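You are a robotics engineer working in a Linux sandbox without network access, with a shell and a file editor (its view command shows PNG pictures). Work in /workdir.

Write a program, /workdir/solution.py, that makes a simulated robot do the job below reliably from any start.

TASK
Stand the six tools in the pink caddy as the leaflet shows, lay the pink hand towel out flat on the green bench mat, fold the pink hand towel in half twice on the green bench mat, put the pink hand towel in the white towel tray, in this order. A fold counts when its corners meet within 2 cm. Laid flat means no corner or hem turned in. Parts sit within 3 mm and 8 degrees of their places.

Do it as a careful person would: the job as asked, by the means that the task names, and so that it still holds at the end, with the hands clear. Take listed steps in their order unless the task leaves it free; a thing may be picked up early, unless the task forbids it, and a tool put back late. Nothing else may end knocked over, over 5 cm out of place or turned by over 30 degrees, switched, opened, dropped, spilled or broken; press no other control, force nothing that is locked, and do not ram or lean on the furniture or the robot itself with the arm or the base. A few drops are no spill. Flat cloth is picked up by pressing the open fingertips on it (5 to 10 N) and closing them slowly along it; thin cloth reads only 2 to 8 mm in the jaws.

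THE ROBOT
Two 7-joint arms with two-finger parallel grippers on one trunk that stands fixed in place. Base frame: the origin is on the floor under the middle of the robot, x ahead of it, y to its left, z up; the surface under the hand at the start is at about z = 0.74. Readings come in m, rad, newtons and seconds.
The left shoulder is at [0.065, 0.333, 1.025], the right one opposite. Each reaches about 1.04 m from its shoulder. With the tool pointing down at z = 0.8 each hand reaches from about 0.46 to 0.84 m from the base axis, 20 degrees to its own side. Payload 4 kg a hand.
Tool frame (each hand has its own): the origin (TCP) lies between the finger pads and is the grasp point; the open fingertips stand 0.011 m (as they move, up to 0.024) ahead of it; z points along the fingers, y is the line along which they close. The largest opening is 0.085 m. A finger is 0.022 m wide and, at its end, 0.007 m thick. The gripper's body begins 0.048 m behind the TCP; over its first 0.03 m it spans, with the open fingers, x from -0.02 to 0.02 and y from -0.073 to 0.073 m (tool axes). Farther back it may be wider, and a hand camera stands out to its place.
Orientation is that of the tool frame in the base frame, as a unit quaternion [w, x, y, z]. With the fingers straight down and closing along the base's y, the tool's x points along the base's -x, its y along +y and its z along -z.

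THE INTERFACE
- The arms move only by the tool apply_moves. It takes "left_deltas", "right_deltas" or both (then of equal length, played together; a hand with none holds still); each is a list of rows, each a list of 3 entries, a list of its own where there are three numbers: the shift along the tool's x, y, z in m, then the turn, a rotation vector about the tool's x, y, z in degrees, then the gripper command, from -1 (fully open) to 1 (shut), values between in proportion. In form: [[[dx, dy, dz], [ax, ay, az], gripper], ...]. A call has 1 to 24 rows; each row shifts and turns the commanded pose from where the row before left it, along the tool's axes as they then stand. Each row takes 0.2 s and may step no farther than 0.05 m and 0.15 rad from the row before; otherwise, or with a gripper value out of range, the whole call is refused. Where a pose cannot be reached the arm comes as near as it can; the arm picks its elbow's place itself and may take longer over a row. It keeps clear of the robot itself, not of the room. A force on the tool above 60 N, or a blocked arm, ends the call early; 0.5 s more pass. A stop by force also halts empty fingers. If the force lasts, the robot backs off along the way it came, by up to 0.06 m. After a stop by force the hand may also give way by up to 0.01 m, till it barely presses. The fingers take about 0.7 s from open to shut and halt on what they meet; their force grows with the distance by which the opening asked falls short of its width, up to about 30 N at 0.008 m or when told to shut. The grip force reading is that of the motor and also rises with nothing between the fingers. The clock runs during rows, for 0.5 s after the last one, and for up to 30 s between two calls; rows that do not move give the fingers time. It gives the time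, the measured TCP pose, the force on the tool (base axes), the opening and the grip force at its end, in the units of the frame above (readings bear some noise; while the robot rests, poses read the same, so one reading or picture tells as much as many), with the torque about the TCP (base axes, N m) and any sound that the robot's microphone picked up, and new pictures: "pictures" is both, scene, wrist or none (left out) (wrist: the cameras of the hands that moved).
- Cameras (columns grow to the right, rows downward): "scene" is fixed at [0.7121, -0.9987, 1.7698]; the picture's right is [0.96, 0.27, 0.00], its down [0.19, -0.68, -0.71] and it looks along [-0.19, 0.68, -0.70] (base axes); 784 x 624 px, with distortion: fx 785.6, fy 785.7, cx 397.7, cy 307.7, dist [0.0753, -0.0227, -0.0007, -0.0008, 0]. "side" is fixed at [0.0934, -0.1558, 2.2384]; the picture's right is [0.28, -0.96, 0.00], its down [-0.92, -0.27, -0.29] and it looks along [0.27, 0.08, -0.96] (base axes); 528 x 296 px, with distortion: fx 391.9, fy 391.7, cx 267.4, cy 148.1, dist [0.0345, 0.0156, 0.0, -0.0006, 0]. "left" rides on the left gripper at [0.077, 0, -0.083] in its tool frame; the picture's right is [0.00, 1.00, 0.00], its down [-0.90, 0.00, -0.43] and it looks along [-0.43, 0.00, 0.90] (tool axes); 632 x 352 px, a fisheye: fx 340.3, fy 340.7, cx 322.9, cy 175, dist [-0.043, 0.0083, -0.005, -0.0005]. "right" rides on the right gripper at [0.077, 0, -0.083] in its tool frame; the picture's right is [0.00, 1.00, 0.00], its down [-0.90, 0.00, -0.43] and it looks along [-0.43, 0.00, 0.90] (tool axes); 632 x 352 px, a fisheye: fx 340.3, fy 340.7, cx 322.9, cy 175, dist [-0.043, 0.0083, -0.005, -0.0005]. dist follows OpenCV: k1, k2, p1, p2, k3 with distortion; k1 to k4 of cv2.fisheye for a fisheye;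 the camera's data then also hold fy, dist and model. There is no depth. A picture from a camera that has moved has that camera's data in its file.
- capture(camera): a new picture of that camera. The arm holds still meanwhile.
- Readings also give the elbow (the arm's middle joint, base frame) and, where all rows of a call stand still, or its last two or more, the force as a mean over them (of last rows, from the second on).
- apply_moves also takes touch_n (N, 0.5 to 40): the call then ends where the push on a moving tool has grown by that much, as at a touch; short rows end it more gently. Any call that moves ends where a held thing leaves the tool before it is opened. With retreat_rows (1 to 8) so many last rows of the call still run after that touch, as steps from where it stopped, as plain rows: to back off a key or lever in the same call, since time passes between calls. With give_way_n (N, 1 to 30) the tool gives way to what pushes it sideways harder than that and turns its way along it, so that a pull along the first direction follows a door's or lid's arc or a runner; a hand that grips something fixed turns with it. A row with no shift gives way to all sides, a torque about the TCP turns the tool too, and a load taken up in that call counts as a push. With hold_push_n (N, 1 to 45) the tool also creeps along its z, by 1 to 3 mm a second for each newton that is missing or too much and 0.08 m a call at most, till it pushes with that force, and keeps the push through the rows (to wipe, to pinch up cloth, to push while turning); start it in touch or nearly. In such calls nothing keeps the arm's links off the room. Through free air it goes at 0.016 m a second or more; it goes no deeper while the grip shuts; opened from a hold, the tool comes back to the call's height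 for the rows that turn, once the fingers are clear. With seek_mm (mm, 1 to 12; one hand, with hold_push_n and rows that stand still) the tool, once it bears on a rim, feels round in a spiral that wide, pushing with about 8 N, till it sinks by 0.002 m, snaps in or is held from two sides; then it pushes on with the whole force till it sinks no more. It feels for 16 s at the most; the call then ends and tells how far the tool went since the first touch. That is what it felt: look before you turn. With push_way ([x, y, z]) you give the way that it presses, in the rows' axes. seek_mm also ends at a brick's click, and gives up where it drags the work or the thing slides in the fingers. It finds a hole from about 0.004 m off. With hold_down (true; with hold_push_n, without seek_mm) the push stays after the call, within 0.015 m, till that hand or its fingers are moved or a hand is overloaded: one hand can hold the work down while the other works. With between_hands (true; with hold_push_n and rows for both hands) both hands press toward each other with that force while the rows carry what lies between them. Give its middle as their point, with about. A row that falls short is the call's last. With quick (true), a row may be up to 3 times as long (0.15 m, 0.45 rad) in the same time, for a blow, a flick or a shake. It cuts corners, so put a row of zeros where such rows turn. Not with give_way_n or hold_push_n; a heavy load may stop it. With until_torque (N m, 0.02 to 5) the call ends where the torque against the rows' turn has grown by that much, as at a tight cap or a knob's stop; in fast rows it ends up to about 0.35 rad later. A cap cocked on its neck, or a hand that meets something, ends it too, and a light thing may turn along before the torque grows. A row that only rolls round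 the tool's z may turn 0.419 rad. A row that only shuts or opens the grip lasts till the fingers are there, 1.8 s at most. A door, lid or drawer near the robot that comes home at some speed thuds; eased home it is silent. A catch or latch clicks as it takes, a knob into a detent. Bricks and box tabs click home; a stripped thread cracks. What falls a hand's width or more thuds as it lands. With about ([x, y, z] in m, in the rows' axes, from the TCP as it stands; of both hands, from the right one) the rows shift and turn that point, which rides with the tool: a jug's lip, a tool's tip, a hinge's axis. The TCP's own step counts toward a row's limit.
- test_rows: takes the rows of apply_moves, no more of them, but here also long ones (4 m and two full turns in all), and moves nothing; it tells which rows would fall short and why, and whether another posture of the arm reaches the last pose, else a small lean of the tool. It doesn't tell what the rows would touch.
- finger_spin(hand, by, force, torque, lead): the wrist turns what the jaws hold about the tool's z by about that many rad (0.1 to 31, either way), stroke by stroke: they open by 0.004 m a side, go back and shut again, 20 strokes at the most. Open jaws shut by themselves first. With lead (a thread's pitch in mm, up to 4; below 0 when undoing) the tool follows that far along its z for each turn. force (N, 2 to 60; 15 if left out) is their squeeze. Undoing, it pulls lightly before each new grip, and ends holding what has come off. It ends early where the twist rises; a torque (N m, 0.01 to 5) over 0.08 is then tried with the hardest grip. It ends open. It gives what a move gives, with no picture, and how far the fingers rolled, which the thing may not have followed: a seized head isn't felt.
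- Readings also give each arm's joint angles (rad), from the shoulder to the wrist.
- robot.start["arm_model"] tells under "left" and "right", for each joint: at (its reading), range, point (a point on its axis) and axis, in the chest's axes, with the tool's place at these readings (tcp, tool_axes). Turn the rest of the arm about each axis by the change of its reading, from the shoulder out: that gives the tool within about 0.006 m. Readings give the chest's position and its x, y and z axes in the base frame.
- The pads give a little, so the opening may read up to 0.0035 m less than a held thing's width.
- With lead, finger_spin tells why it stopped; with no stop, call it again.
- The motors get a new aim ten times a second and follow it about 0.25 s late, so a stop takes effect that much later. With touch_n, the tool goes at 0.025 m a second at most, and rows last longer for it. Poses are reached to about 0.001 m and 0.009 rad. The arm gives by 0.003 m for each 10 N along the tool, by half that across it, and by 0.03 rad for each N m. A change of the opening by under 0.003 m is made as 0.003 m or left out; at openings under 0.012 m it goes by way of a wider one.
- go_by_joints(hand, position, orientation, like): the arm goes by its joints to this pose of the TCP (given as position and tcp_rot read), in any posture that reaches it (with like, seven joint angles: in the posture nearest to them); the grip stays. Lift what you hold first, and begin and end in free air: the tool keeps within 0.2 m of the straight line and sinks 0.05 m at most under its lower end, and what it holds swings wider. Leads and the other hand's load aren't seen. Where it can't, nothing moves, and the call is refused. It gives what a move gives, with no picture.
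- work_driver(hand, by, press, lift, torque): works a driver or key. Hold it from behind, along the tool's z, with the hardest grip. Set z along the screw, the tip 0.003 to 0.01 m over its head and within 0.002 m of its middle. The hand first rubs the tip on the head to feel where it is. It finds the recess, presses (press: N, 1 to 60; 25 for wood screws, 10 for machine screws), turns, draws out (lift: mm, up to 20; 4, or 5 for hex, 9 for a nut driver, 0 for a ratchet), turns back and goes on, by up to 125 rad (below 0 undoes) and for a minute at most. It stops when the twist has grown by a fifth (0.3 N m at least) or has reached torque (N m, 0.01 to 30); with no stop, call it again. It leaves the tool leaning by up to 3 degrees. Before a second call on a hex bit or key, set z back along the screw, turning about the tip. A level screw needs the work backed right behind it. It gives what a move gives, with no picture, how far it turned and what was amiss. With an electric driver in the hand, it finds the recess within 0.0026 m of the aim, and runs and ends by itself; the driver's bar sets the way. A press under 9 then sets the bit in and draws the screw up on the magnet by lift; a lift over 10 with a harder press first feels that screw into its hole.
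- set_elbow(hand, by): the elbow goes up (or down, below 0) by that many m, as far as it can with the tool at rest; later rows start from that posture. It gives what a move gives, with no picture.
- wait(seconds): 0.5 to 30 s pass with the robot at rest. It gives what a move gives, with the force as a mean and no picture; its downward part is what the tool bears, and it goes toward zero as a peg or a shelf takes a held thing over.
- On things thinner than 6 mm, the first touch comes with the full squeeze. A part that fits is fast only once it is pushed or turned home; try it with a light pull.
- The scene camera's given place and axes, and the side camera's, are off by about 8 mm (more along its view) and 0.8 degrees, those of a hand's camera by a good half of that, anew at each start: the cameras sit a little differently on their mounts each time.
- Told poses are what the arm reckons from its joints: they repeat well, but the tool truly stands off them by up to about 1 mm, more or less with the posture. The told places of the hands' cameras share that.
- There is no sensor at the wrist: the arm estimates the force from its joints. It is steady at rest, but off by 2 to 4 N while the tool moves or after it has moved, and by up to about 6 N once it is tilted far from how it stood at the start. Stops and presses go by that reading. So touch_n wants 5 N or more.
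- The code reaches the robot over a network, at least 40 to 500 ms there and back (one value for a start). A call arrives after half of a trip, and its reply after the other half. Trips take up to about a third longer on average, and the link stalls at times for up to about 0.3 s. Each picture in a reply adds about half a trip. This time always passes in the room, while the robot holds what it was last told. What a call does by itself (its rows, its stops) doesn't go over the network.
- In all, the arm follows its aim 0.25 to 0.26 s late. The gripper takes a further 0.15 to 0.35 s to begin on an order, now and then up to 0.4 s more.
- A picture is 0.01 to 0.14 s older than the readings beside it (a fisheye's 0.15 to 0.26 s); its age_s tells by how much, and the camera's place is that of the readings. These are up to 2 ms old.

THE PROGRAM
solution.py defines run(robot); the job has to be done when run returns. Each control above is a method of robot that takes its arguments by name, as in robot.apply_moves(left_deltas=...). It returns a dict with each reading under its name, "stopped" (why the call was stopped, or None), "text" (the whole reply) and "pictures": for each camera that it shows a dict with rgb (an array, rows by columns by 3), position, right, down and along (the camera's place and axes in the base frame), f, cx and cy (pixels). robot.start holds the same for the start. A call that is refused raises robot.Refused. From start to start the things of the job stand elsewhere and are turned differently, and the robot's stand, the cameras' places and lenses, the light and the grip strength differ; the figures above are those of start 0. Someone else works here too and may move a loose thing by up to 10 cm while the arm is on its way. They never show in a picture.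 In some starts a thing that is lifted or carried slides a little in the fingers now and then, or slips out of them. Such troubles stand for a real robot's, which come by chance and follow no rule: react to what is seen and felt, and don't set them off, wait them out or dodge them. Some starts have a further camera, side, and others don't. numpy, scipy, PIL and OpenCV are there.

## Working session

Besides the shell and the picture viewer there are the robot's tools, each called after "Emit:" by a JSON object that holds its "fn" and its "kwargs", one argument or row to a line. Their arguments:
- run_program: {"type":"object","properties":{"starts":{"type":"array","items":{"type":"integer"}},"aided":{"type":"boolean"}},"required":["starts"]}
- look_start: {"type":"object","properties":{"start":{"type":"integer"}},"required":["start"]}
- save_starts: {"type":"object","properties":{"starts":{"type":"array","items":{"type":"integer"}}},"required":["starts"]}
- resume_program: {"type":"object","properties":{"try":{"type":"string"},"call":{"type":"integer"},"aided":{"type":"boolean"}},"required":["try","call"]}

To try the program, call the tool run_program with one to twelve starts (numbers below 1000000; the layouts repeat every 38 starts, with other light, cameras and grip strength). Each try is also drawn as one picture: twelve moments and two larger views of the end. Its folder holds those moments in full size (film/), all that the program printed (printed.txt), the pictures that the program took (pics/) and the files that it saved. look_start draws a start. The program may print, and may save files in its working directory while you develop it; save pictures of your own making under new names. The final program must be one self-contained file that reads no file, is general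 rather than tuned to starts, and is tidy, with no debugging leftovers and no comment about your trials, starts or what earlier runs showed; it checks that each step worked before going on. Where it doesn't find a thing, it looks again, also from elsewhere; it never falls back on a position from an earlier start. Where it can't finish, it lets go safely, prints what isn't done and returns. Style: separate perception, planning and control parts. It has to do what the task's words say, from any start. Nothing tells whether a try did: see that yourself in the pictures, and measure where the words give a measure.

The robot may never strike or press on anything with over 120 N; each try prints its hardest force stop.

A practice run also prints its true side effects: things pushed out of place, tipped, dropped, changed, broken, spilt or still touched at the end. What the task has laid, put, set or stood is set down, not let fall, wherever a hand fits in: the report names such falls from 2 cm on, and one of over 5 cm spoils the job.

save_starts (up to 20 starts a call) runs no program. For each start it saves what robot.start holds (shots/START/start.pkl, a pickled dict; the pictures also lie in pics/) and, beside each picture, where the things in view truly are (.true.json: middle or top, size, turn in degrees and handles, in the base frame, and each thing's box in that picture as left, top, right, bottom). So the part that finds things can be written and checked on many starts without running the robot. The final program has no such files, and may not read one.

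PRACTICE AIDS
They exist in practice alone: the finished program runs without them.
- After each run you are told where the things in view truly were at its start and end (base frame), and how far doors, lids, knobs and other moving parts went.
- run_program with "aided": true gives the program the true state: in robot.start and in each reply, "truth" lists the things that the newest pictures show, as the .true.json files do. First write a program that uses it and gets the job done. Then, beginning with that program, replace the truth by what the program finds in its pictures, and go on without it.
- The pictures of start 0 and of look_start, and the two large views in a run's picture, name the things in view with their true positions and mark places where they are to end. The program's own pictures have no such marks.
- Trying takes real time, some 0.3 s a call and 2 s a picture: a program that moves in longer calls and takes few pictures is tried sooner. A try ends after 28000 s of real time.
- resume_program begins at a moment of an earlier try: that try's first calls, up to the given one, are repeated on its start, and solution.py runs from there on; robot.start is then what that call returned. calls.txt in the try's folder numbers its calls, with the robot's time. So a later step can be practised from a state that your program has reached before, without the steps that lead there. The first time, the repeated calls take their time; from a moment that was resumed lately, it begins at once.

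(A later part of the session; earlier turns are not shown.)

Emit:
{"fn": "run_program", "kwargs": {
  "starts": [194,203,214,216,217,209,210,211,215,212,213,202],
  "aided": true
}}

```text
start 194: the program ran to its end; ended at 1088 s after 440 calls; force stops 0; side effects: none; picture: runs/070_start194/film.png
truly, at the start (base frame, m): manicure caddy middle [0.609, 0.422, 0.76], turned 173.0 degrees; almond oil bottle middle [0.35, 0.253, 0.78], turned -128.0 degrees; shine block middle [0.427, 0.246, 0.789], turned -87.0 degrees; glass nail file middle [0.425, 0.286, 0.806], turned -87.0 degrees; dusting brush middle [0.417, 0.451, 0.793], turned -87.0 degrees; corrector pen middle [0.422, 0.368, 0.8], turned -87.0 degrees; balm stick middle [0.419, 0.408, 0.781], turned -87.0 degrees; pink hand towel middle [0.513, -0.022, 0.759], its own corners [[0.512, 0.018, 0.743], [0.422, -0.074, 0.743], [0.625, -0.108, 0.743], [0.646, 0.084, 0.744]], 40% lying open; green bench mat top [0.538, 0.03, 0.74], turned -90.0 degrees; towel tray top [0.492, -0.213, 0.744], turned -98.0 degrees; left manicure caddy parts board middle [0.422, 0.348, 0.752], turned -87.0 degrees; white towel tray middle [0.492, -0.213, 0.755], turned -98.0 degrees
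truly, at the end (base frame, m): manicure caddy middle [0.609, 0.422, 0.76], turned 173.0 degrees; almond oil bottle middle [0.704, 0.411, 0.792], turned -134.0 degrees; shine block middle [0.664, 0.415, 0.797], turned -7.0 degrees; glass nail file middle [0.627, 0.419, 0.815], turned -7.0 degrees; dusting brush middle [0.592, 0.424, 0.802], turned -66.0 degrees; corrector pen middle [0.557, 0.429, 0.808], turned -67.0 degrees; balm stick middle [0.516, 0.433, 0.789], turned -7.0 degrees; pink hand towel middle [0.596, 0.102, 0.753], its own corners [[0.682, 0.161, 0.743], [0.677, 0.161, 0.76], [0.677, 0.163, 0.755], [0.674, 0.177, 0.747]], 28% lying open; green bench mat top [0.538, 0.03, 0.74], turned -90.0 degrees; towel tray top [0.491, -0.215, 0.744], turned -99.0 degrees; white towel tray middle [0.491, -0.215, 0.755], turned -99.0 degrees
Stopped, as time. Not done: putting it in the tray.

start 203: the program ran to its end; ended at 950 s after 326 calls; force stops 0; side effects: hand towel is still touched; picture: runs/070_start203/film.png
truly, at the start (base frame, m): manicure caddy middle [0.659, 0.189, 0.76], turned 129.0 degrees; almond oil bottle middle [0.443, 0.216, 0.784], turned -102.0 degrees; shine block middle [0.493, 0.396, 0.785], turned 103.0 degrees; glass nail file middle [0.434, 0.176, 0.806], turned -102.0 degrees; dusting brush middle [0.424, 0.398, 0.789], turned -122.0 degrees; corrector pen middle [0.453, 0.256, 0.8], turned -102.0 degrees; balm stick middle [0.459, 0.296, 0.781], turned -102.0 degrees; pink hand towel middle [0.537, -0.06, 0.758], its own corners [[0.514, -0.027, 0.743], [0.475, -0.144, 0.743], [0.679, -0.074, 0.744], [0.604, 0.096, 0.744]], 40% lying open; green bench mat top [0.588, -0.07, 0.74], turned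 -90.0 degrees; towel tray top [0.573, -0.33, 0.744], turned -62.0 degrees; left manicure caddy parts board middle [0.447, 0.237, 0.752], turned -102.0 degrees; white towel tray middle [0.573, -0.33, 0.755], turned -62.0 degrees
truly, at the end (base frame, m): manicure caddy middle [0.656, 0.19, 0.76], turned 129.0 degrees; almond oil bottle middle [0.715, 0.116, 0.792], turned -110.0 degrees; shine block middle [0.69, 0.148, 0.797], turned 39.0 degrees; glass nail file middle [0.666, 0.175, 0.815], turned -52.0 degrees; dusting brush middle [0.646, 0.203, 0.802], turned -111.0 degrees; corrector pen middle [0.624, 0.232, 0.808], turned -112.0 degrees; balm stick middle [0.597, 0.264, 0.789], turned -51.0 degrees; pink hand towel middle [0.368, -0.22, 0.985], its own corners [[0.375, -0.184, 1.195], [0.332, -0.18, 0.945], [0.384, -0.221, 0.778], [0.425, -0.189, 0.881]], 11% lying open; green bench mat top [0.588, -0.07, 0.74], turned -90.0 degrees; towel tray top [0.573, -0.33, 0.744], turned -62.0 degrees; white towel tray middle [0.573, -0.33, 0.755], turned -62.0 degrees
Stopped, as time. Not done: laying the towel out flat; folding it twice; putting it in the tray.

start 214: the program ran to its end; ended at 925 s after 371 calls; force stops 0; side effects: none; picture: runs/070_start214/film.png
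truly, at the start (base frame, m): manicure caddy middle [0.573, 0.344, 0.76], turned 90.0 degrees; almond oil bottle middle [0.352, 0.249, 0.78], turned 87.0 degrees; shine block middle [0.413, 0.123, 0.789], turned -94.0 degrees; glass nail file middle [0.416, 0.163, 0.806], turned -94.0 degrees; dusting brush middle [0.466, 0.127, 0.789], turned -142.0 degrees; corrector pen middle [0.423, 0.245, 0.8], turned -94.0 degrees; balm stick middle [0.424, 0.285, 0.781], turned -94.0 degrees; pink hand towel middle [0.46, -0.14, 0.759], its own corners [[0.454, -0.104, 0.743], [0.386, -0.21, 0.743], [0.575, -0.218, 0.759], [0.589, -0.026, 0.744]], 40% lying open; green bench mat top [0.538, -0.12, 0.74], turned -90.0 degrees; towel tray top [0.507, -0.337, 0.744], turned -84.0 degrees; left manicure caddy parts board middle [0.42, 0.225, 0.752], turned -94.0 degrees; white towel tray middle [0.507, -0.337, 0.755], turned -84.0 degrees
truly, at the end (base frame, m): manicure caddy middle [0.573, 0.344, 0.76], turned 90.0 degrees; almond oil bottle middle [0.572, 0.249, 0.792], turned 86.0 degrees; shine block middle [0.573, 0.288, 0.797], turned -90.0 degrees; glass nail file middle [0.572, 0.326, 0.815], turned -90.0 degrees; dusting brush middle [0.573, 0.361, 0.802], turned -150.0 degrees; corrector pen middle [0.575, 0.397, 0.808], turned -150.0 degrees; balm stick middle [0.574, 0.437, 0.789], turned 89.0 degrees; pink hand towel middle [0.51, -0.353, 0.757], its own corners [[0.421, -0.297, 0.753], [0.418, -0.294, 0.76], [0.419, -0.305, 0.765], [0.413, -0.306, 0.747]], 26% lying open; green bench mat top [0.538, -0.12, 0.74], turned -90.0 degrees; towel tray top [0.508, -0.346, 0.744], turned -86.0 degrees; left manicure caddy parts board middle [0.419, 0.225, 0.752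], turned -94.0 degrees; white towel tray middle [0.508, -0.346, 0.755], turned -86.0 degrees

start 216: the program ran to its end; ended at 658 s after 267 calls; force stops 0; side effects: none; picture: runs/070_start216/film.png
truly, at the start (base frame, m): manicure caddy middle [0.55, 0.162, 0.76], turned 170.0 degrees; almond oil bottle middle [0.372, 0.308, 0.78], turned 107.0 degrees; shine block middle [0.379, 0.231, 0.785], turned 175.0 degrees; glass nail file middle [0.331, 0.159, 0.806], turned -85.0 degrees; dusting brush middle [0.316, 0.323, 0.793], turned -85.0 degrees; corrector pen middle [0.325, 0.241, 0.8], turned -85.0 degrees; balm stick middle [0.32, 0.28, 0.781], turned -85.0 degrees; pink hand towel middle [0.463, -0.076, 0.757], its own corners [[0.451, -0.045, 0.743], [0.399, -0.153, 0.744], [0.603, -0.122, 0.743], [0.562, 0.069, 0.745]], 45% lying open; green bench mat top [0.488, -0.07, 0.74], turned -90.0 degrees; towel tray top [0.474, -0.335, 0.744], turned -118.0 degrees; left manicure caddy parts board middle [0.325, 0.221, 0.752], turned -85.0 degrees; white towel tray middle [0.474, -0.335, 0.755], turned -118.0 degrees
truly, at the end (base frame, m): manicure caddy middle [0.55, 0.162, 0.76], turned 170.0 degrees; almond oil bottle middle [0.643, 0.146, 0.792], turned 157.0 degrees; shine block middle [0.604, 0.153, 0.797], turned 170.0 degrees; glass nail file middle [0.567, 0.157, 0.815], turned -10.0 degrees; dusting brush middle [0.533, 0.165, 0.802], turned -70.0 degrees; corrector pen middle [0.498, 0.172, 0.808], turned -70.0 degrees; balm stick middle [0.457, 0.177, 0.789], turned 171.0 degrees; pink hand towel middle [0.472, -0.338, 0.757], its own corners [[0.576, -0.314, 0.752], [0.579, -0.314, 0.758], [0.576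, -0.328, 0.768], [0.577, -0.321, 0.748]], 26% lying open; green bench mat top [0.488, -0.07, 0.74], turned -90.0 degrees; towel tray top [0.474, -0.335, 0.744], turned -118.0 degrees; left manicure caddy parts board middle [0.325, 0.221, 0.752], turned -85.0 degrees; white towel tray middle [0.474, -0.335, 0.755], turned -118.0 degrees

start 217: the program ran to its end; ended at 641 s after 260 calls; force stops 0; side effects: none; picture: runs/070_start217/film.png
truly, at the start (base frame, m): manicure caddy middle [0.549, 0.468, 0.76], turned -19.0 degrees; almond oil bottle middle [0.299, 0.432, 0.78], turned -148.0 degrees; shine block middle [0.423, 0.326, 0.785], turned 30.0 degrees; glass nail file middle [0.363, 0.299, 0.806], turned -88.0 degrees; dusting brush middle [0.359, 0.464, 0.793], turned -88.0 degrees; corrector pen middle [0.362, 0.381, 0.8], turned -88.0 degrees; balm stick middle [0.36, 0.421, 0.781], turned -88.0 degrees; pink hand towel middle [0.485, 0.031, 0.757], its own corners [[0.473, 0.061, 0.743], [0.416, -0.041, 0.743], [0.622, -0.021, 0.743], [0.576, 0.17, 0.745]], 42% lying open; green bench mat top [0.488, 0.03, 0.74], turned -90.0 degrees; towel tray top [0.48, -0.206, 0.744], turned -104.0 degrees; left manicure caddy parts board middle [0.362, 0.361, 0.752], turned -88.0 degrees; white towel tray middle [0.48, -0.206, 0.755], turned -104.0 degrees
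truly, at the end (base frame, m): manicure caddy middle [0.549, 0.468, 0.76], turned -19.0 degrees; almond oil bottle middle [0.46, 0.5, 0.792], turned -138.0 degrees; shine block middle [0.497, 0.486, 0.797], turned -20.0 degrees; glass nail file middle [0.532, 0.474, 0.815], turned -19.0 degrees; dusting brush middle [0.565, 0.462, 0.802], turned -79.0 degrees; corrector pen middle [0.602, 0.448, 0.808], turned -140.0 degrees; balm stick middle [0.638, 0.437, 0.789], turned -20.0 degrees; pink hand towel middle [0.476, -0.21, 0.757], its own corners [[0.57, -0.168, 0.75], [0.579, -0.165, 0.756], [0.575, -0.174, 0.766], [0.572, -0.178, 0.747]], 27% lying open; green bench mat top [0.488, 0.03, 0.74], turned -90.0 degrees; towel tray top [0.48, -0.206, 0.744], turned -104.0 degrees; left manicure caddy parts board middle [0.361, 0.361, 0.752], turned -88.0 degrees; white towel tray middle [0.48, -0.206, 0.755], turned -104.0 degrees

start 209: the program ran to its end; ended at 536 s after 236 calls; force stops 0; side effects: none; picture: runs/070_start209/film.png
truly, at the start (base frame, m): manicure caddy middle [0.609, 0.243, 0.76], turned -98.0 degrees; almond oil bottle middle [0.5, 0.27, 0.784], turned -89.0 degrees; shine block middle [0.41, 0.176, 0.785], turned -141.0 degrees; glass nail file middle [0.501, 0.229, 0.806], turned -89.0 degrees; dusting brush middle [0.407, 0.31, 0.789], turned -116.0 degrees; corrector pen middle [0.501, 0.311, 0.8], turned -89.0 degrees; balm stick middle [0.499, 0.351, 0.781], turned -89.0 degrees; pink hand towel middle [0.533, -0.13, 0.758], its own corners [[0.524, -0.094, 0.743], [0.457, -0.202, 0.743], [0.651, -0.261, 0.743], [0.648, -0.005, 0.746]], 47% lying open; green bench mat top [0.588, -0.07, 0.74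], turned -90.0 degrees; towel tray top [0.627, -0.415, 0.744], turned -117.0 degrees; left manicure caddy parts board middle [0.5, 0.291, 0.752], turned -89.0 degrees
truly, at the end (base frame, m): manicure caddy middle [0.609, 0.243, 0.76], turned -98.0 degrees; almond oil bottle middle [0.622, 0.337, 0.792], turned -98.0 degrees; shine block middle [0.616, 0.298, 0.797], turned -98.0 degrees; glass nail file middle [0.611, 0.261, 0.815], turned -98.0 degrees; dusting brush middle [0.607, 0.226, 0.802], turned -99.0 degrees; corrector pen middle [0.603, 0.188, 0.808], turned -98.0 degrees; balm stick middle [0.595, 0.15, 0.789], turned -98.0 degrees; pink hand towel middle [0.611, -0.421, 0.757], its own corners [[0.556, -0.33, 0.747], [0.562, -0.335, 0.768], [0.558, -0.331, 0.761], [0.569, -0.318, 0.755]], 27% lying open; green bench mat top [0.588, -0.07, 0.74], turned -90.0 degrees; towel tray top [0.627, -0.415, 0.744], turned -117.0 degrees; left manicure caddy parts board middle [0.5, 0.292, 0.752], turned -89.0 degrees; white towel tray middle [0.627, -0.415, 0.755], turned -117.0 degrees

start 210: the program ran to its end; ended at 624 s after 263 calls; force stops 0; side effects: none; picture: runs/070_start210/film.png
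truly, at the start (base frame, m): manicure caddy middle [0.5, 0.222, 0.76], turned 86.0 degrees; almond oil bottle middle [0.308, 0.189, 0.784], turned -90.0 degrees; shine block middle [0.248, 0.203, 0.785], turned 133.0 degrees; glass nail file middle [0.308, 0.148, 0.806], turned -90.0 degrees; dusting brush middle [0.368, 0.261, 0.789], turned -24.0 degrees; corrector pen middle [0.309, 0.23, 0.8], turned -90.0 degrees; balm stick middle [0.308, 0.27, 0.781], turned -90.0 degrees; pink hand towel middle [0.37, -0.181, 0.758], its own corners [[0.367, -0.139, 0.743], [0.286, -0.239, 0.743], [0.471, -0.261, 0.755], [0.497, -0.067, 0.744]], 40% lying open; green bench mat top [0.438, -0.12, 0.74], turned -90.0 degrees; towel tray top [0.415, -0.416, 0.744], turned -62.0 degrees; left manicure caddy parts board middle [0.308, 0.21, 0.752], turned -90.0 degrees; manicure caddy leaflet middle [0.788, -0.12, 0.873], turned -72.0 degrees; white towel tray middle [0.415, -0.416, 0.755], turned -62.0 degrees
truly, at the end (base frame, m): manicure caddy middle [0.5, 0.222, 0.76], turned 86.0 degrees; almond oil bottle middle [0.492, 0.128, 0.792], turned -94.0 degrees; shine block middle [0.496, 0.167, 0.797], turned 86.0 degrees; glass nail file middle [0.498, 0.204, 0.815], turned -94.0 degrees; dusting brush middle [0.501, 0.239, 0.802], turned -34.0 degrees; corrector pen middle [0.505, 0.279, 0.808], turned -34.0 degrees; balm stick middle [0.507, 0.316, 0.789], turned -94.0 degrees; pink hand towel middle [0.418, -0.424, 0.757], its own corners [[0.314, -0.425, 0.747], [0.313, -0.422, 0.763], [0.315, -0.413, 0.758], [0.314, -0.411, 0.751]], 26% lying open; green bench mat top [0.438, -0.12, 0.74], turned -90.0 degrees; towel tray top [0.415, -0.416, 0.744], turned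 -62.0 degrees; left manicure caddy parts board middle [0.308, 0.21, 0.752], turned -90.0 degrees; white towel tray middle [0.415, -0.416, 0.755], turned -62.0 degrees

start 211: the program ran to its end; ended at 679 s after 264 calls; force stops 0; side effects: none; picture: runs/070_start211/film.png
truly, at the start (base frame, m): manicure caddy middle [0.625, 0.325, 0.76], turned 109.0 degrees; almond oil bottle middle [0.4, 0.407, 0.78], turned 159.0 degrees; shine block middle [0.518, 0.265, 0.785], turned 115.0 degrees; glass nail file middle [0.458, 0.298, 0.806], turned -90.0 degrees; dusting brush middle [0.511, 0.49, 0.789], turned 99.0 degrees; corrector pen middle [0.459, 0.38, 0.8], turned -90.0 degrees; balm stick middle [0.458, 0.42, 0.781], turned -90.0 degrees; pink hand towel middle [0.568, -0.018, 0.757], its own corners [[0.559, 0.007, 0.743], [0.502, -0.093, 0.744], [0.713, -0.047, 0.743], [0.604, 0.098, 0.754]], 38% lying open; green bench mat top [0.588, 0.03, 0.74], turned -90.0 degrees; towel tray top [0.548, -0.299, 0.744], turned -115.0 degrees; left manicure caddy parts board middle [0.458, 0.36, 0.752], turned -90.0 degrees; white towel tray middle [0.548, -0.299, 0.755], turned -115.0 degrees
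truly, at the end (base frame, m): manicure caddy middle [0.625, 0.325, 0.76], turned 109.0 degrees; almond oil bottle middle [0.655, 0.235, 0.792], turned 149.0 degrees; shine block middle [0.643, 0.273, 0.797], turned 109.0 degrees; glass nail file middle [0.631, 0.308, 0.815], turned -71.0 degrees; dusting brush middle [0.619, 0.341, 0.802], turned 109.0 degrees; corrector pen middle [0.609, 0.376, 0.808], turned -131.0 degrees; balm stick middle [0.594, 0.415, 0.789], turned -71.0 degrees; pink hand towel middle [0.54, -0.308, 0.757], its own corners [[0.488, -0.214, 0.747], [0.487, -0.22, 0.764], [0.495, -0.213, 0.758], [0.498, -0.213, 0.752]], 26% lying open; green bench mat top [0.588, 0.03, 0.74], turned -90.0 degrees; towel tray top [0.548, -0.299, 0.744], turned -115.0 degrees; left manicure caddy parts board middle [0.458, 0.36, 0.752], turned -90.0 degrees; white towel tray middle [0.548, -0.299, 0.755], turned -115.0 degrees

start 215: the program ran to its end; ended at 554 s after 239 calls; force stops 0; side effects: none; picture: runs/070_start215/film.png
truly, at the start (base frame, m): manicure caddy middle [0.59, 0.284, 0.76], turned 49.0 degrees; almond oil bottle middle [0.352, 0.442, 0.78], turned -90.0 degrees; shine block middle [0.374, 0.194, 0.789], turned -87.0 degrees; glass nail file middle [0.372, 0.234, 0.806], turned -87.0 degrees; dusting brush middle [0.364, 0.399, 0.793], turned -87.0 degrees; corrector pen middle [0.37, 0.316, 0.8], turned -87.0 degrees; balm stick middle [0.366, 0.356, 0.781], turned -87.0 degrees; pink hand towel middle [0.486, -0.063, 0.761], its own corners [[0.483, -0.027, 0.743], [0.399, -0.123, 0.743], [0.6, -0.172, 0.743], [0.591, 0.063, 0.743]], 40% lying open; green bench mat top [0.538, -0.02, 0.74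], turned -90.0 degrees; towel tray top [0.564, -0.352, 0.744], turned -112.0 degrees; left manicure caddy parts board middle [0.369, 0.296, 0.752], turned -87.0 degrees
truly, at the end (base frame, m): manicure caddy middle [0.59, 0.284, 0.76], turned 49.0 degrees; almond oil bottle middle [0.527, 0.213, 0.792], turned -101.0 degrees; shine block middle [0.554, 0.243, 0.797], turned -131.0 degrees; glass nail file middle [0.578, 0.271, 0.815], turned -131.0 degrees; dusting brush middle [0.601, 0.297, 0.802], turned -71.0 degrees; corrector pen middle [0.629, 0.326, 0.808], turned -72.0 degrees; balm stick middle [0.653, 0.355, 0.789], turned -132.0 degrees; pink hand towel middle [0.558, -0.356, 0.757], its own corners [[0.503, -0.265, 0.747], [0.505, -0.269, 0.768], [0.505, -0.265, 0.761], [0.52, -0.255, 0.752]], 26% lying open; green bench mat top [0.538, -0.02, 0.74], turned -90.0 degrees; towel tray top [0.564, -0.352, 0.744], turned -112.0 degrees; left manicure caddy parts board middle [0.369, 0.296, 0.752], turned -87.0 degrees; white towel tray middle [0.564, -0.352, 0.755], turned -112.0 degrees

start 212: the program ran to its end; ended at 534 s after 236 calls; force stops 0; side effects: none; picture: runs/070_start212/film.png
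truly, at the start (base frame, m): manicure caddy middle [0.675, 0.201, 0.76], turned 79.0 degrees; almond oil bottle middle [0.566, 0.322, 0.78], turned 136.0 degrees; shine block middle [0.45, 0.283, 0.785], turned 49.0 degrees; glass nail file middle [0.508, 0.198, 0.806], turned -90.0 degrees; dusting brush middle [0.438, 0.422, 0.789], turned 30.0 degrees; corrector pen middle [0.509, 0.28, 0.8], turned -90.0 degrees; balm stick middle [0.508, 0.32, 0.781], turned -90.0 degrees; pink hand towel middle [0.567, -0.069, 0.758], its own corners [[0.546, -0.049, 0.743], [0.545, -0.164, 0.744], [0.738, -0.074, 0.743], [0.601, 0.087, 0.745]], 43% lying open; green bench mat top [0.638, -0.07, 0.74], turned -90.0 degrees; towel tray top [0.595, -0.395, 0.744], turned -115.0 degrees; left manicure caddy parts board middle [0.508, 0.26, 0.752], turned -90.0 degrees; white towel tray middle [0.595, -0.395, 0.755], turned -115.0 degrees
truly, at the end (base frame, m): manicure caddy middle [0.675, 0.201, 0.76], turned 79.0 degrees; almond oil bottle middle [0.657, 0.108, 0.792], turned 125.0 degrees; shine block middle [0.665, 0.147, 0.797], turned -11.0 degrees; glass nail file middle [0.672, 0.183, 0.815], turned -101.0 degrees; dusting brush middle [0.679, 0.218, 0.802], turned 19.0 degrees; corrector pen middle [0.688, 0.256, 0.808], turned -41.0 degrees; balm stick middle [0.694, 0.293, 0.789], turned -102.0 degrees; pink hand towel middle [0.591, -0.4, 0.757], its own corners [[0.695, -0.374, 0.753], [0.698, -0.376, 0.759], [0.691, -0.382, 0.766], [0.697, -0.388, 0.748]], 26% lying open; green bench mat top [0.638, -0.07, 0.74], turned -90.0 degrees; towel tray top [0.595, -0.395, 0.744], turned -115.0 degrees; left manicure caddy parts board middle [0.507, 0.26, 0.752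], turned -90.0 degrees; white towel tray middle [0.595, -0.395, 0.755], turned -115.0 degrees

start 213: the program ran to its end; ended at 510 s after 152 calls; force stops 0; side effects: none; picture: runs/070_start213/film.png
truly, at the start (base frame, m): manicure caddy middle [0.523, 0.567, 0.76], turned 123.0 degrees; almond oil bottle middle [0.257, 0.461, 0.753], turned 90.0 degrees; shine block middle [0.413, 0.329, 0.785], turned -108.0 degrees; glass nail file middle [0.358, 0.398, 0.806], turned -90.0 degrees; dusting brush middle [0.35, 0.597, 0.789], turned 115.0 degrees; corrector pen middle [0.359, 0.48, 0.8], turned -90.0 degrees; balm stick middle [0.358, 0.52, 0.781], turned -90.0 degrees; pink hand towel middle [0.402, 0.11, 0.759], its own corners [[0.399, 0.151, 0.743], [0.329, 0.045, 0.743], [0.527, -0.002, 0.743], [0.43, 0.203, 0.751]], 37% lying open; green bench mat top [0.488, 0.13, 0.74], turned -90.0 degrees; towel tray top [0.479, -0.223, 0.744], turned -76.0 degrees; left manicure caddy parts board middle [0.358, 0.46, 0.752], turned -90.0 degrees; white towel tray middle [0.479, -0.223, 0.755], turned -76.0 degrees
truly, at the end (base frame, m): manicure caddy middle [0.523, 0.567, 0.76], turned 123.0 degrees; almond oil bottle middle [0.575, 0.487, 0.792], turned -141.0 degrees; shine block middle [0.553, 0.521, 0.797], turned -147.0 degrees; glass nail file middle [0.417, 0.401, 0.76], turned -86.0 degrees; dusting brush middle [0.514, 0.581, 0.802], turned 123.0 degrees; corrector pen middle [0.359, 0.48, 0.8], turned -90.0 degrees; balm stick middle [0.358, 0.52, 0.781], turned -90.0 degrees; pink hand towel middle [0.402, 0.11, 0.759], its own corners [[0.399, 0.151, 0.743], [0.329, 0.045, 0.743], [0.527, -0.002, 0.743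], [0.43, 0.203, 0.751]], 37% lying open; green bench mat top [0.488, 0.13, 0.74], turned -90.0 degrees; towel tray top [0.479, -0.223, 0.744], turned -76.0 degrees; left manicure caddy parts board middle [0.358, 0.46, 0.752], turned -90.0 degrees; white towel tray middle [0.479, -0.223, 0.755], turned -76.0 degrees
Stopped, as the glass nail file cannot be gripped where it is. Not done: standing the glass nail file in the caddy; standing the balm stick in the caddy; standing the corrector pen in the caddy; laying the towel out flat; folding it twice; putting it in the tray.

start 202: the program ran to its end; ended at 707 s after 262 calls; force stops 0; side effects: none; picture: runs/070_start202/film.png
truly, at the start (base frame, m): manicure caddy middle [0.592, 0.484, 0.76], turned -60.0 degrees; almond oil bottle middle [0.357, 0.526, 0.78], turned 89.0 degrees; shine block middle [0.432, 0.415, 0.789], turned -88.0 degrees; glass nail file middle [0.43, 0.455, 0.806], turned -88.0 degrees; dusting brush middle [0.352, 0.409, 0.789], turned 175.0 degrees; corrector pen middle [0.429, 0.537, 0.8], turned -88.0 degrees; balm stick middle [0.426, 0.577, 0.781], turned -88.0 degrees; pink hand towel middle [0.574, 0.147, 0.759], its own corners [[0.567, 0.175, 0.743], [0.518, 0.07, 0.743], [0.723, 0.109, 0.743], [0.606, 0.26, 0.751]], 34% lying open; green bench mat top [0.538, 0.18, 0.74], turned -90.0 degrees; towel tray top [0.509, -0.12, 0.744], turned -83.0 degrees; left manicure caddy parts board middle [0.428, 0.517, 0.752], turned -88.0 degrees; white towel tray middle [0.509, -0.12, 0.755], turned -83.0 degrees
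truly, at the end (base frame, m): manicure caddy middle [0.592, 0.484, 0.76], turned -60.0 degrees; almond oil bottle middle [0.545, 0.567, 0.792], turned 89.0 degrees; shine block middle [0.565, 0.532, 0.797], turned -60.0 degrees; glass nail file middle [0.583, 0.5, 0.815], turned -60.0 degrees; dusting brush middle [0.601, 0.47, 0.802], turned 179.0 degrees; corrector pen middle [0.621, 0.438, 0.808], turned -59.0 degrees; balm stick middle [0.64, 0.403, 0.789], turned -60.0 degrees; pink hand towel middle [0.51, -0.13, 0.758], its own corners [[0.414, -0.085, 0.747], [0.418, -0.081, 0.764], [0.422, -0.072, 0.756], [0.422, -0.073, 0.75]], 26% lying open; green bench mat top [0.538, 0.18, 0.74], turned -90.0 degrees; towel tray top [0.509, -0.12, 0.744], turned -83.0 degrees; left manicure caddy parts board middle [0.428, 0.517, 0.752], turned -88.0 degrees; white towel tray middle [0.509, -0.12, 0.755], turned -83.0 degrees
```

```bash
cd /workdir && python3 dev/st.py '070_*' && cat dev/ins.py | head -30
```

```text
194 g38 0.4 |w0 g4/8 0.92 |w180 g4/4 1.0 |F1 w0 g3/6 g3/5 0.53 L-5,+10 R+6,+14 |F2 w90 g5 0.28 +10,+5 +7,+7 -12,+20 =27 ^41 <est21> |L4 w0 g3 g3 0.49 -208,+127 +39,+151 +234,+120 =442 ^22 |w0 g8/6 0.41 |w0 g7 0.44 |w0 g7/6 0.75 |w0 g4 0.66 |w0 g4/10 0.76 |w0 g4/6 1.0 |F1 w1 g7/8 g3/5 0.53 L-8,+15 R+3,+14 |F2 w91 g7 0.28 +16,+8 +2,+5 +0,+5 =18 ^40 <est13> |S4 w82 [time] [time]
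202 g30 0.34 |w0 g6/3 0.98 |w180 g4/4 1.0 |F1 w179 g7/3 g3/2 0.54 L-3,-12 R-11,-10 |F2 w90 g6 0.28 +10,-10 +10,-12 +2,-1 =16 ^43 <est12> |S4 w95 0.27 +10,-11 +9,-12 +2,-1 =15 ^43 <est14> |L4 w98 g9 0.26 +11,-10 +12,-10 +3,-5 =15 ^45 <est11>
203 g38 0.4 |w-3 g4/8 0.88 |w177 g4/4 1.0 |w-3 g4/4 0.98 |w177 g11/4 0.15 |w-3 g0 SLIP g0 0.13 |w177 g12/0 g0 0.14 |w177 g10/0 g0 0.12 |w-3 g0 SLIP g0 0.12 |w-3 [time] [time]
209 0.47 |w0 g4/4 1.0 |F1 w-179 g2/7 g2/3 0.54 L-2,-16 R-4,-8 |F2 w91 g7 0.26 +10,-4 +1,-7 +3,-4 =11 ^32 <est6> |S4 w64 0.27 +11,-4 +2,-6 +3,-4 =11 ^31 <est6> |L4 w64 g14 0.27 +16,-6 +0,-2 -2,-8 =18 ^40 <est15>
210 0.4 |w0 g4/6 0.95 |w180 g4/4 1.0 |F1 w179 g4/4 g3/3 0.52 L-2,-12 R-8,-10 |F2 w89 g7 0.28 +10,-8 +9,-9 +1,+1 =13 ^40 <est9> |S4 w118 0.28 +10,-7 +9,-8 +1,+2 =13 ^39 <est13> |L4 w120 g10 0.26 +12,-7 +10,-7 +3,-1 =14 ^42 <est6>
211 0.38 |w0 g8/6 0.88 |w180 g4/4 1.0 |F1 w179 g7/0 g6/0 g3 g3 0.5 L-2,-12 R-9,-7 |F2 w90 g11 0.27 +7,-10 +1,-6 -4,-2 =14 ^41 <est8> |S4 w65 0.28 +7,-10 +1,-6 -4,-3 =13 ^41 <est8> |L4 w65 g12 0.26 +5,-9 +4,-6 -6,-2 =13 ^43 <est11>
212 g18 0.43 |w-3 g5/4 1.0 |F1 w-3 g7/8 g5/3 0.53 L-10,+11 R+7,+14 |F2 w87 g7 0.28 +13,+10 +10,+5 +6,+12 =16 ^35 <est6> |S4 w65 0.27 +12,+9 +10,+6 +5,+11 =15 ^34 <est10> |L4 w63 g9 0.26 +12,+8 +11,+4 +3,+8 =14 ^39 <est9>
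213 g16 [the glass nail file has slipped out] [the glass nail file cannot be gripped where it is] [the glass nail file cannot be gripped where it is] [the glass nail file cannot be gripped where it is] [the glass nail file cannot be gripped where it is] [the glass nail file cannot be gripped where it is] [the glass nail file cannot be gripped where it is]
214 0.4 |w0 g4/4 0.98 |w180 g4/4 1.0 |F1 w-1 g6/5 g3/4 0.52 L+10,-11 R-1,-4 |F2 w-93 g8 0.26 +11,+3 +18,+0 +10,-4 =18 ^33 <est17> |L4 w0 g8 g8 0.56 -247,-105 -18,-26 +188,-34 =441 ^37 |w0 g4/4 0.79 |w0 g4/4 1.0 |F1 w1 g6/6 g3/3 0.53 L+5,-12 R-11,-9 |F2 w-89 g8 0.27 +9,-10 +9,-11 -2,-12 =14 ^42 <est11> |S4 w-266 0.28 +12,-11 +12,-12 +2,-13 =17 ^38 <est13> |L4 w99 g10 0.26 +8,-9 +11,-7 +0,-6 =13 ^40 <est8>
215 g18 0.4 |w0 g5/4 1.0 |F1 w-180 g7/8 g4/4 0.53 L-4,-12 R-8,-9 |F2 w90 g7 0.27 +9,-8 -2,-4 -5,+0 =16 ^33 <est7> |S4 w69 0.27 +9,-9 -3,-4 -6,-1 =16 ^32 <est7> |L4 w67 g17 0.26 +16,-12 +1,-2 -3,-3 =21 ^44 <est15>
216 g18 g30 0.45 |w3 g4/9 0.92 |w183 g4/4 1.0 |F1 w2 g8/8 g3/3 0.53 L-8,+6 R+2,+11 |F2 w93 g7 0.28 +8,+5 +10,+6 -4,+4 =14 ^33 <est14> |S4 w65 0.28 +8,+5 +10,+6 -5,+3 =15 ^32 <est15> |L4 w62 g10 0.26 +6,+4 +7,+1 -7,-2 =14 ^40 <est11>
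217 0.42 |w0 g5/9 0.91 |w180 g4/4 1.0 |F1 w0 g4/7 g3/3 0.53 L-9,+8 R+5,+12 |F2 w92 g7 0.28 +9,+7 +14,+4 +6,+4 =15 ^32 <est13> |S4 w79 0.27 +9,+6 +14,+2 +5,+3 =14 ^32 <est15> |L4 w75 g10 0.27 +9,+4 +14,-3 +5,-2 =15 ^43 <est8>
import glob,re,sys
for f in sorted(glob.glob(f'/workdir/runs/{sys.argv[1]}/log.txt')):
    out=[];cur=None
    L=open(f).read().split('\n')
    for i,l in enumerate(L):
        m=re.search(r'INHAND (.*?) true-nominal (\[.*?\]|None) true-fit (\[.*?\]|None) .* tilt (\S+) yaw (\S+)',l)
        if m: cur=[m.group(1).split()[-1],re.sub(r'\s+',' ',m.group(3) if m.group(3)!='None' else m.group(2)+'n'),m.group(4),m.group(5)]
        m=re.search(r' plan (.*?) \(Grip\(turn=(\S+) pitch=(\S+),',l)
        if m: pitch=m.group(3)
        if cur and "touch_n': 8" in l:
            z=re.search(r'l \[(.*?)\]',l).group(1).split(',')[2]
            if cur is not True: out.append(f'\n   {cur[0]} p{pitch} {cur[1]} t{cur[2]} y{cur[3]}:'); cur=True
            out.append(z.strip()+('!' if 'stopped' in l else ''))
        if cur and 'seek_mm' in l: out.append('SEEK'+l.split('touch:')[-1][:40])
        if 'TOWEL' in l: break
    print(f.split('/')[-2],*out)
```

```bash
cd /workdir && grep -n -v "^ *[0-9.]* *[0-9]*   #" runs/070_start213/log.txt | cut -c1-220 | sed -n 1,200p | grep -n -E "SETBACK|plan|relay|INHAND|find|seen_at" | tail -70
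```

```text
131:241: 333.7   526 plan glass nail file None
132:242: 333.7   526 plan glass nail file None
133:243: 333.7   526 plan glass nail file None
134:244: 333.7   526 plan glass nail file None
135:245: 333.7   526 plan glass nail file None
136:246: 333.7   526 plan glass nail file None
137:247: 333.7   526 plan glass nail file None
138:248: 333.7   526 plan glass nail file None
139:249: 333.7   526 plan glass nail file None
140:250: 333.7   526 relay glass nail file None
141:251: 333.7   526 SETBACK the glass nail file cannot be gripped where it is
142:254: 344.4   540 find caddy [0.524  0.5683 0.74  ] yaw 123.2 z [0. 0. 1.] TRUE [0.523, 0.567, 0.76] yaw 123.0 tilt 0 z [0.74, 0.78]
143:255: 344.4   540 find parts board [0.3596 0.461  0.74  ] yaw -89.8 z [0. 0. 1.] TRUE [0.358, 0.46, 0.752] yaw -90.0 tilt 0 z [0.74, 0.764]
144:262: 364.2   568 find parts board [0.3591 0.4588 0.74  ] yaw -90.0 z [0. 0. 1.] TRUE [0.358, 0.46, 0.752] yaw -90.0 tilt 0 z [0.74, 0.764]
145:263: 364.2   570 find glass nail file [0.6935 0.137  0.742 ] yaw -175.8 z [ 0.073 -0.997  0.   ] TRUE [0.417, 0.401, 0.76] yaw -86.0 tilt 107 z [0.74, 0.781]
146:264: 364.2   571 find balm stick [0.3591 0.5193 0.744 ] yaw -90.0 z [0. 0. 1.] TRUE [0.358, 0.52, 0.781] yaw -90.0 tilt 0 z [0.744, 0.818]
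147:265: 364.2   573 find corrector pen [0.3591 0.4788 0.744 ] yaw -90.0 z [0. 0. 1.] TRUE [0.359, 0.48, 0.8] yaw -90.0 tilt 0 z [0.744, 0.856]
148:266: 364.2   573 plan glass nail file None
149:267: 364.2   573 plan glass nail file None
150:268: 364.2   573 plan glass nail file None
151:269: 364.2   573 plan glass nail file None
152:270: 364.2   573 plan glass nail file None
153:271: 364.2   573 plan glass nail file None
154:272: 364.2   573 plan glass nail file None
155:273: 364.2   574 plan glass nail file None
156:274: 364.2   574 plan glass nail file None
157:275: 364.2   574 plan glass nail file None
158:276: 364.2   574 plan glass nail file None
159:277: 364.2   574 plan glass nail file None
160:278: 364.2   574 plan glass nail file None
161:279: 364.2   574 plan glass nail file None
162:280: 364.2   574 plan glass nail file None
163:281: 364.2   575 plan glass nail file None
164:282: 364.2   575 plan glass nail file None
165:283: 364.2   575 plan glass nail file None
166:284: 364.2   575 plan glass nail file None
167:285: 364.2   575 plan glass nail file None
168:286: 364.2   575 plan glass nail file None
169:287: 364.2   575 plan glass nail file None
170:288: 364.2   576 plan glass nail file None
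171:289: 364.2   576 plan glass nail file None
172:290: 364.2   576 plan glass nail file None
173:291: 364.2   576 plan glass nail file None
174:292: 364.2   576 plan glass nail file None
175:293: 364.2   576 plan glass nail file None
176:294: 364.2   576 plan glass nail file None
177:295: 364.2   577 plan glass nail file None
178:296: 364.2   577 plan glass nail file None
179:297: 364.2   577 plan glass nail file None
180:298: 364.2   577 plan glass nail file None
181:299: 364.2   577 plan glass nail file None
182:300: 364.2   577 plan glass nail file None
183:301: 364.2   577 plan glass nail file None
184:302: 364.2   577 plan glass nail file None
185:303: 364.2   578 plan glass nail file None
186:304: 364.2   578 plan glass nail file None
187:305: 364.2   578 plan glass nail file None
188:306: 364.2   578 plan glass nail file None
189:307: 364.2   578 plan glass nail file None
190:308: 364.2   578 plan glass nail file None
191:309: 364.2   578 plan glass nail file None
192:310: 364.2   578 plan glass nail file None
193:311: 364.2   578 plan glass nail file None
194:312: 364.2   578 plan glass nail file None
195:313: 364.2   578 plan glass nail file None
196:314: 364.2   578 plan glass nail file None
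197:315: 364.2   579 plan glass nail file None
198:316: 364.2   579 plan glass nail file None
199:317: 364.2   579 plan glass nail file None
200:318: 364.2   579 plan glass nail file None
```

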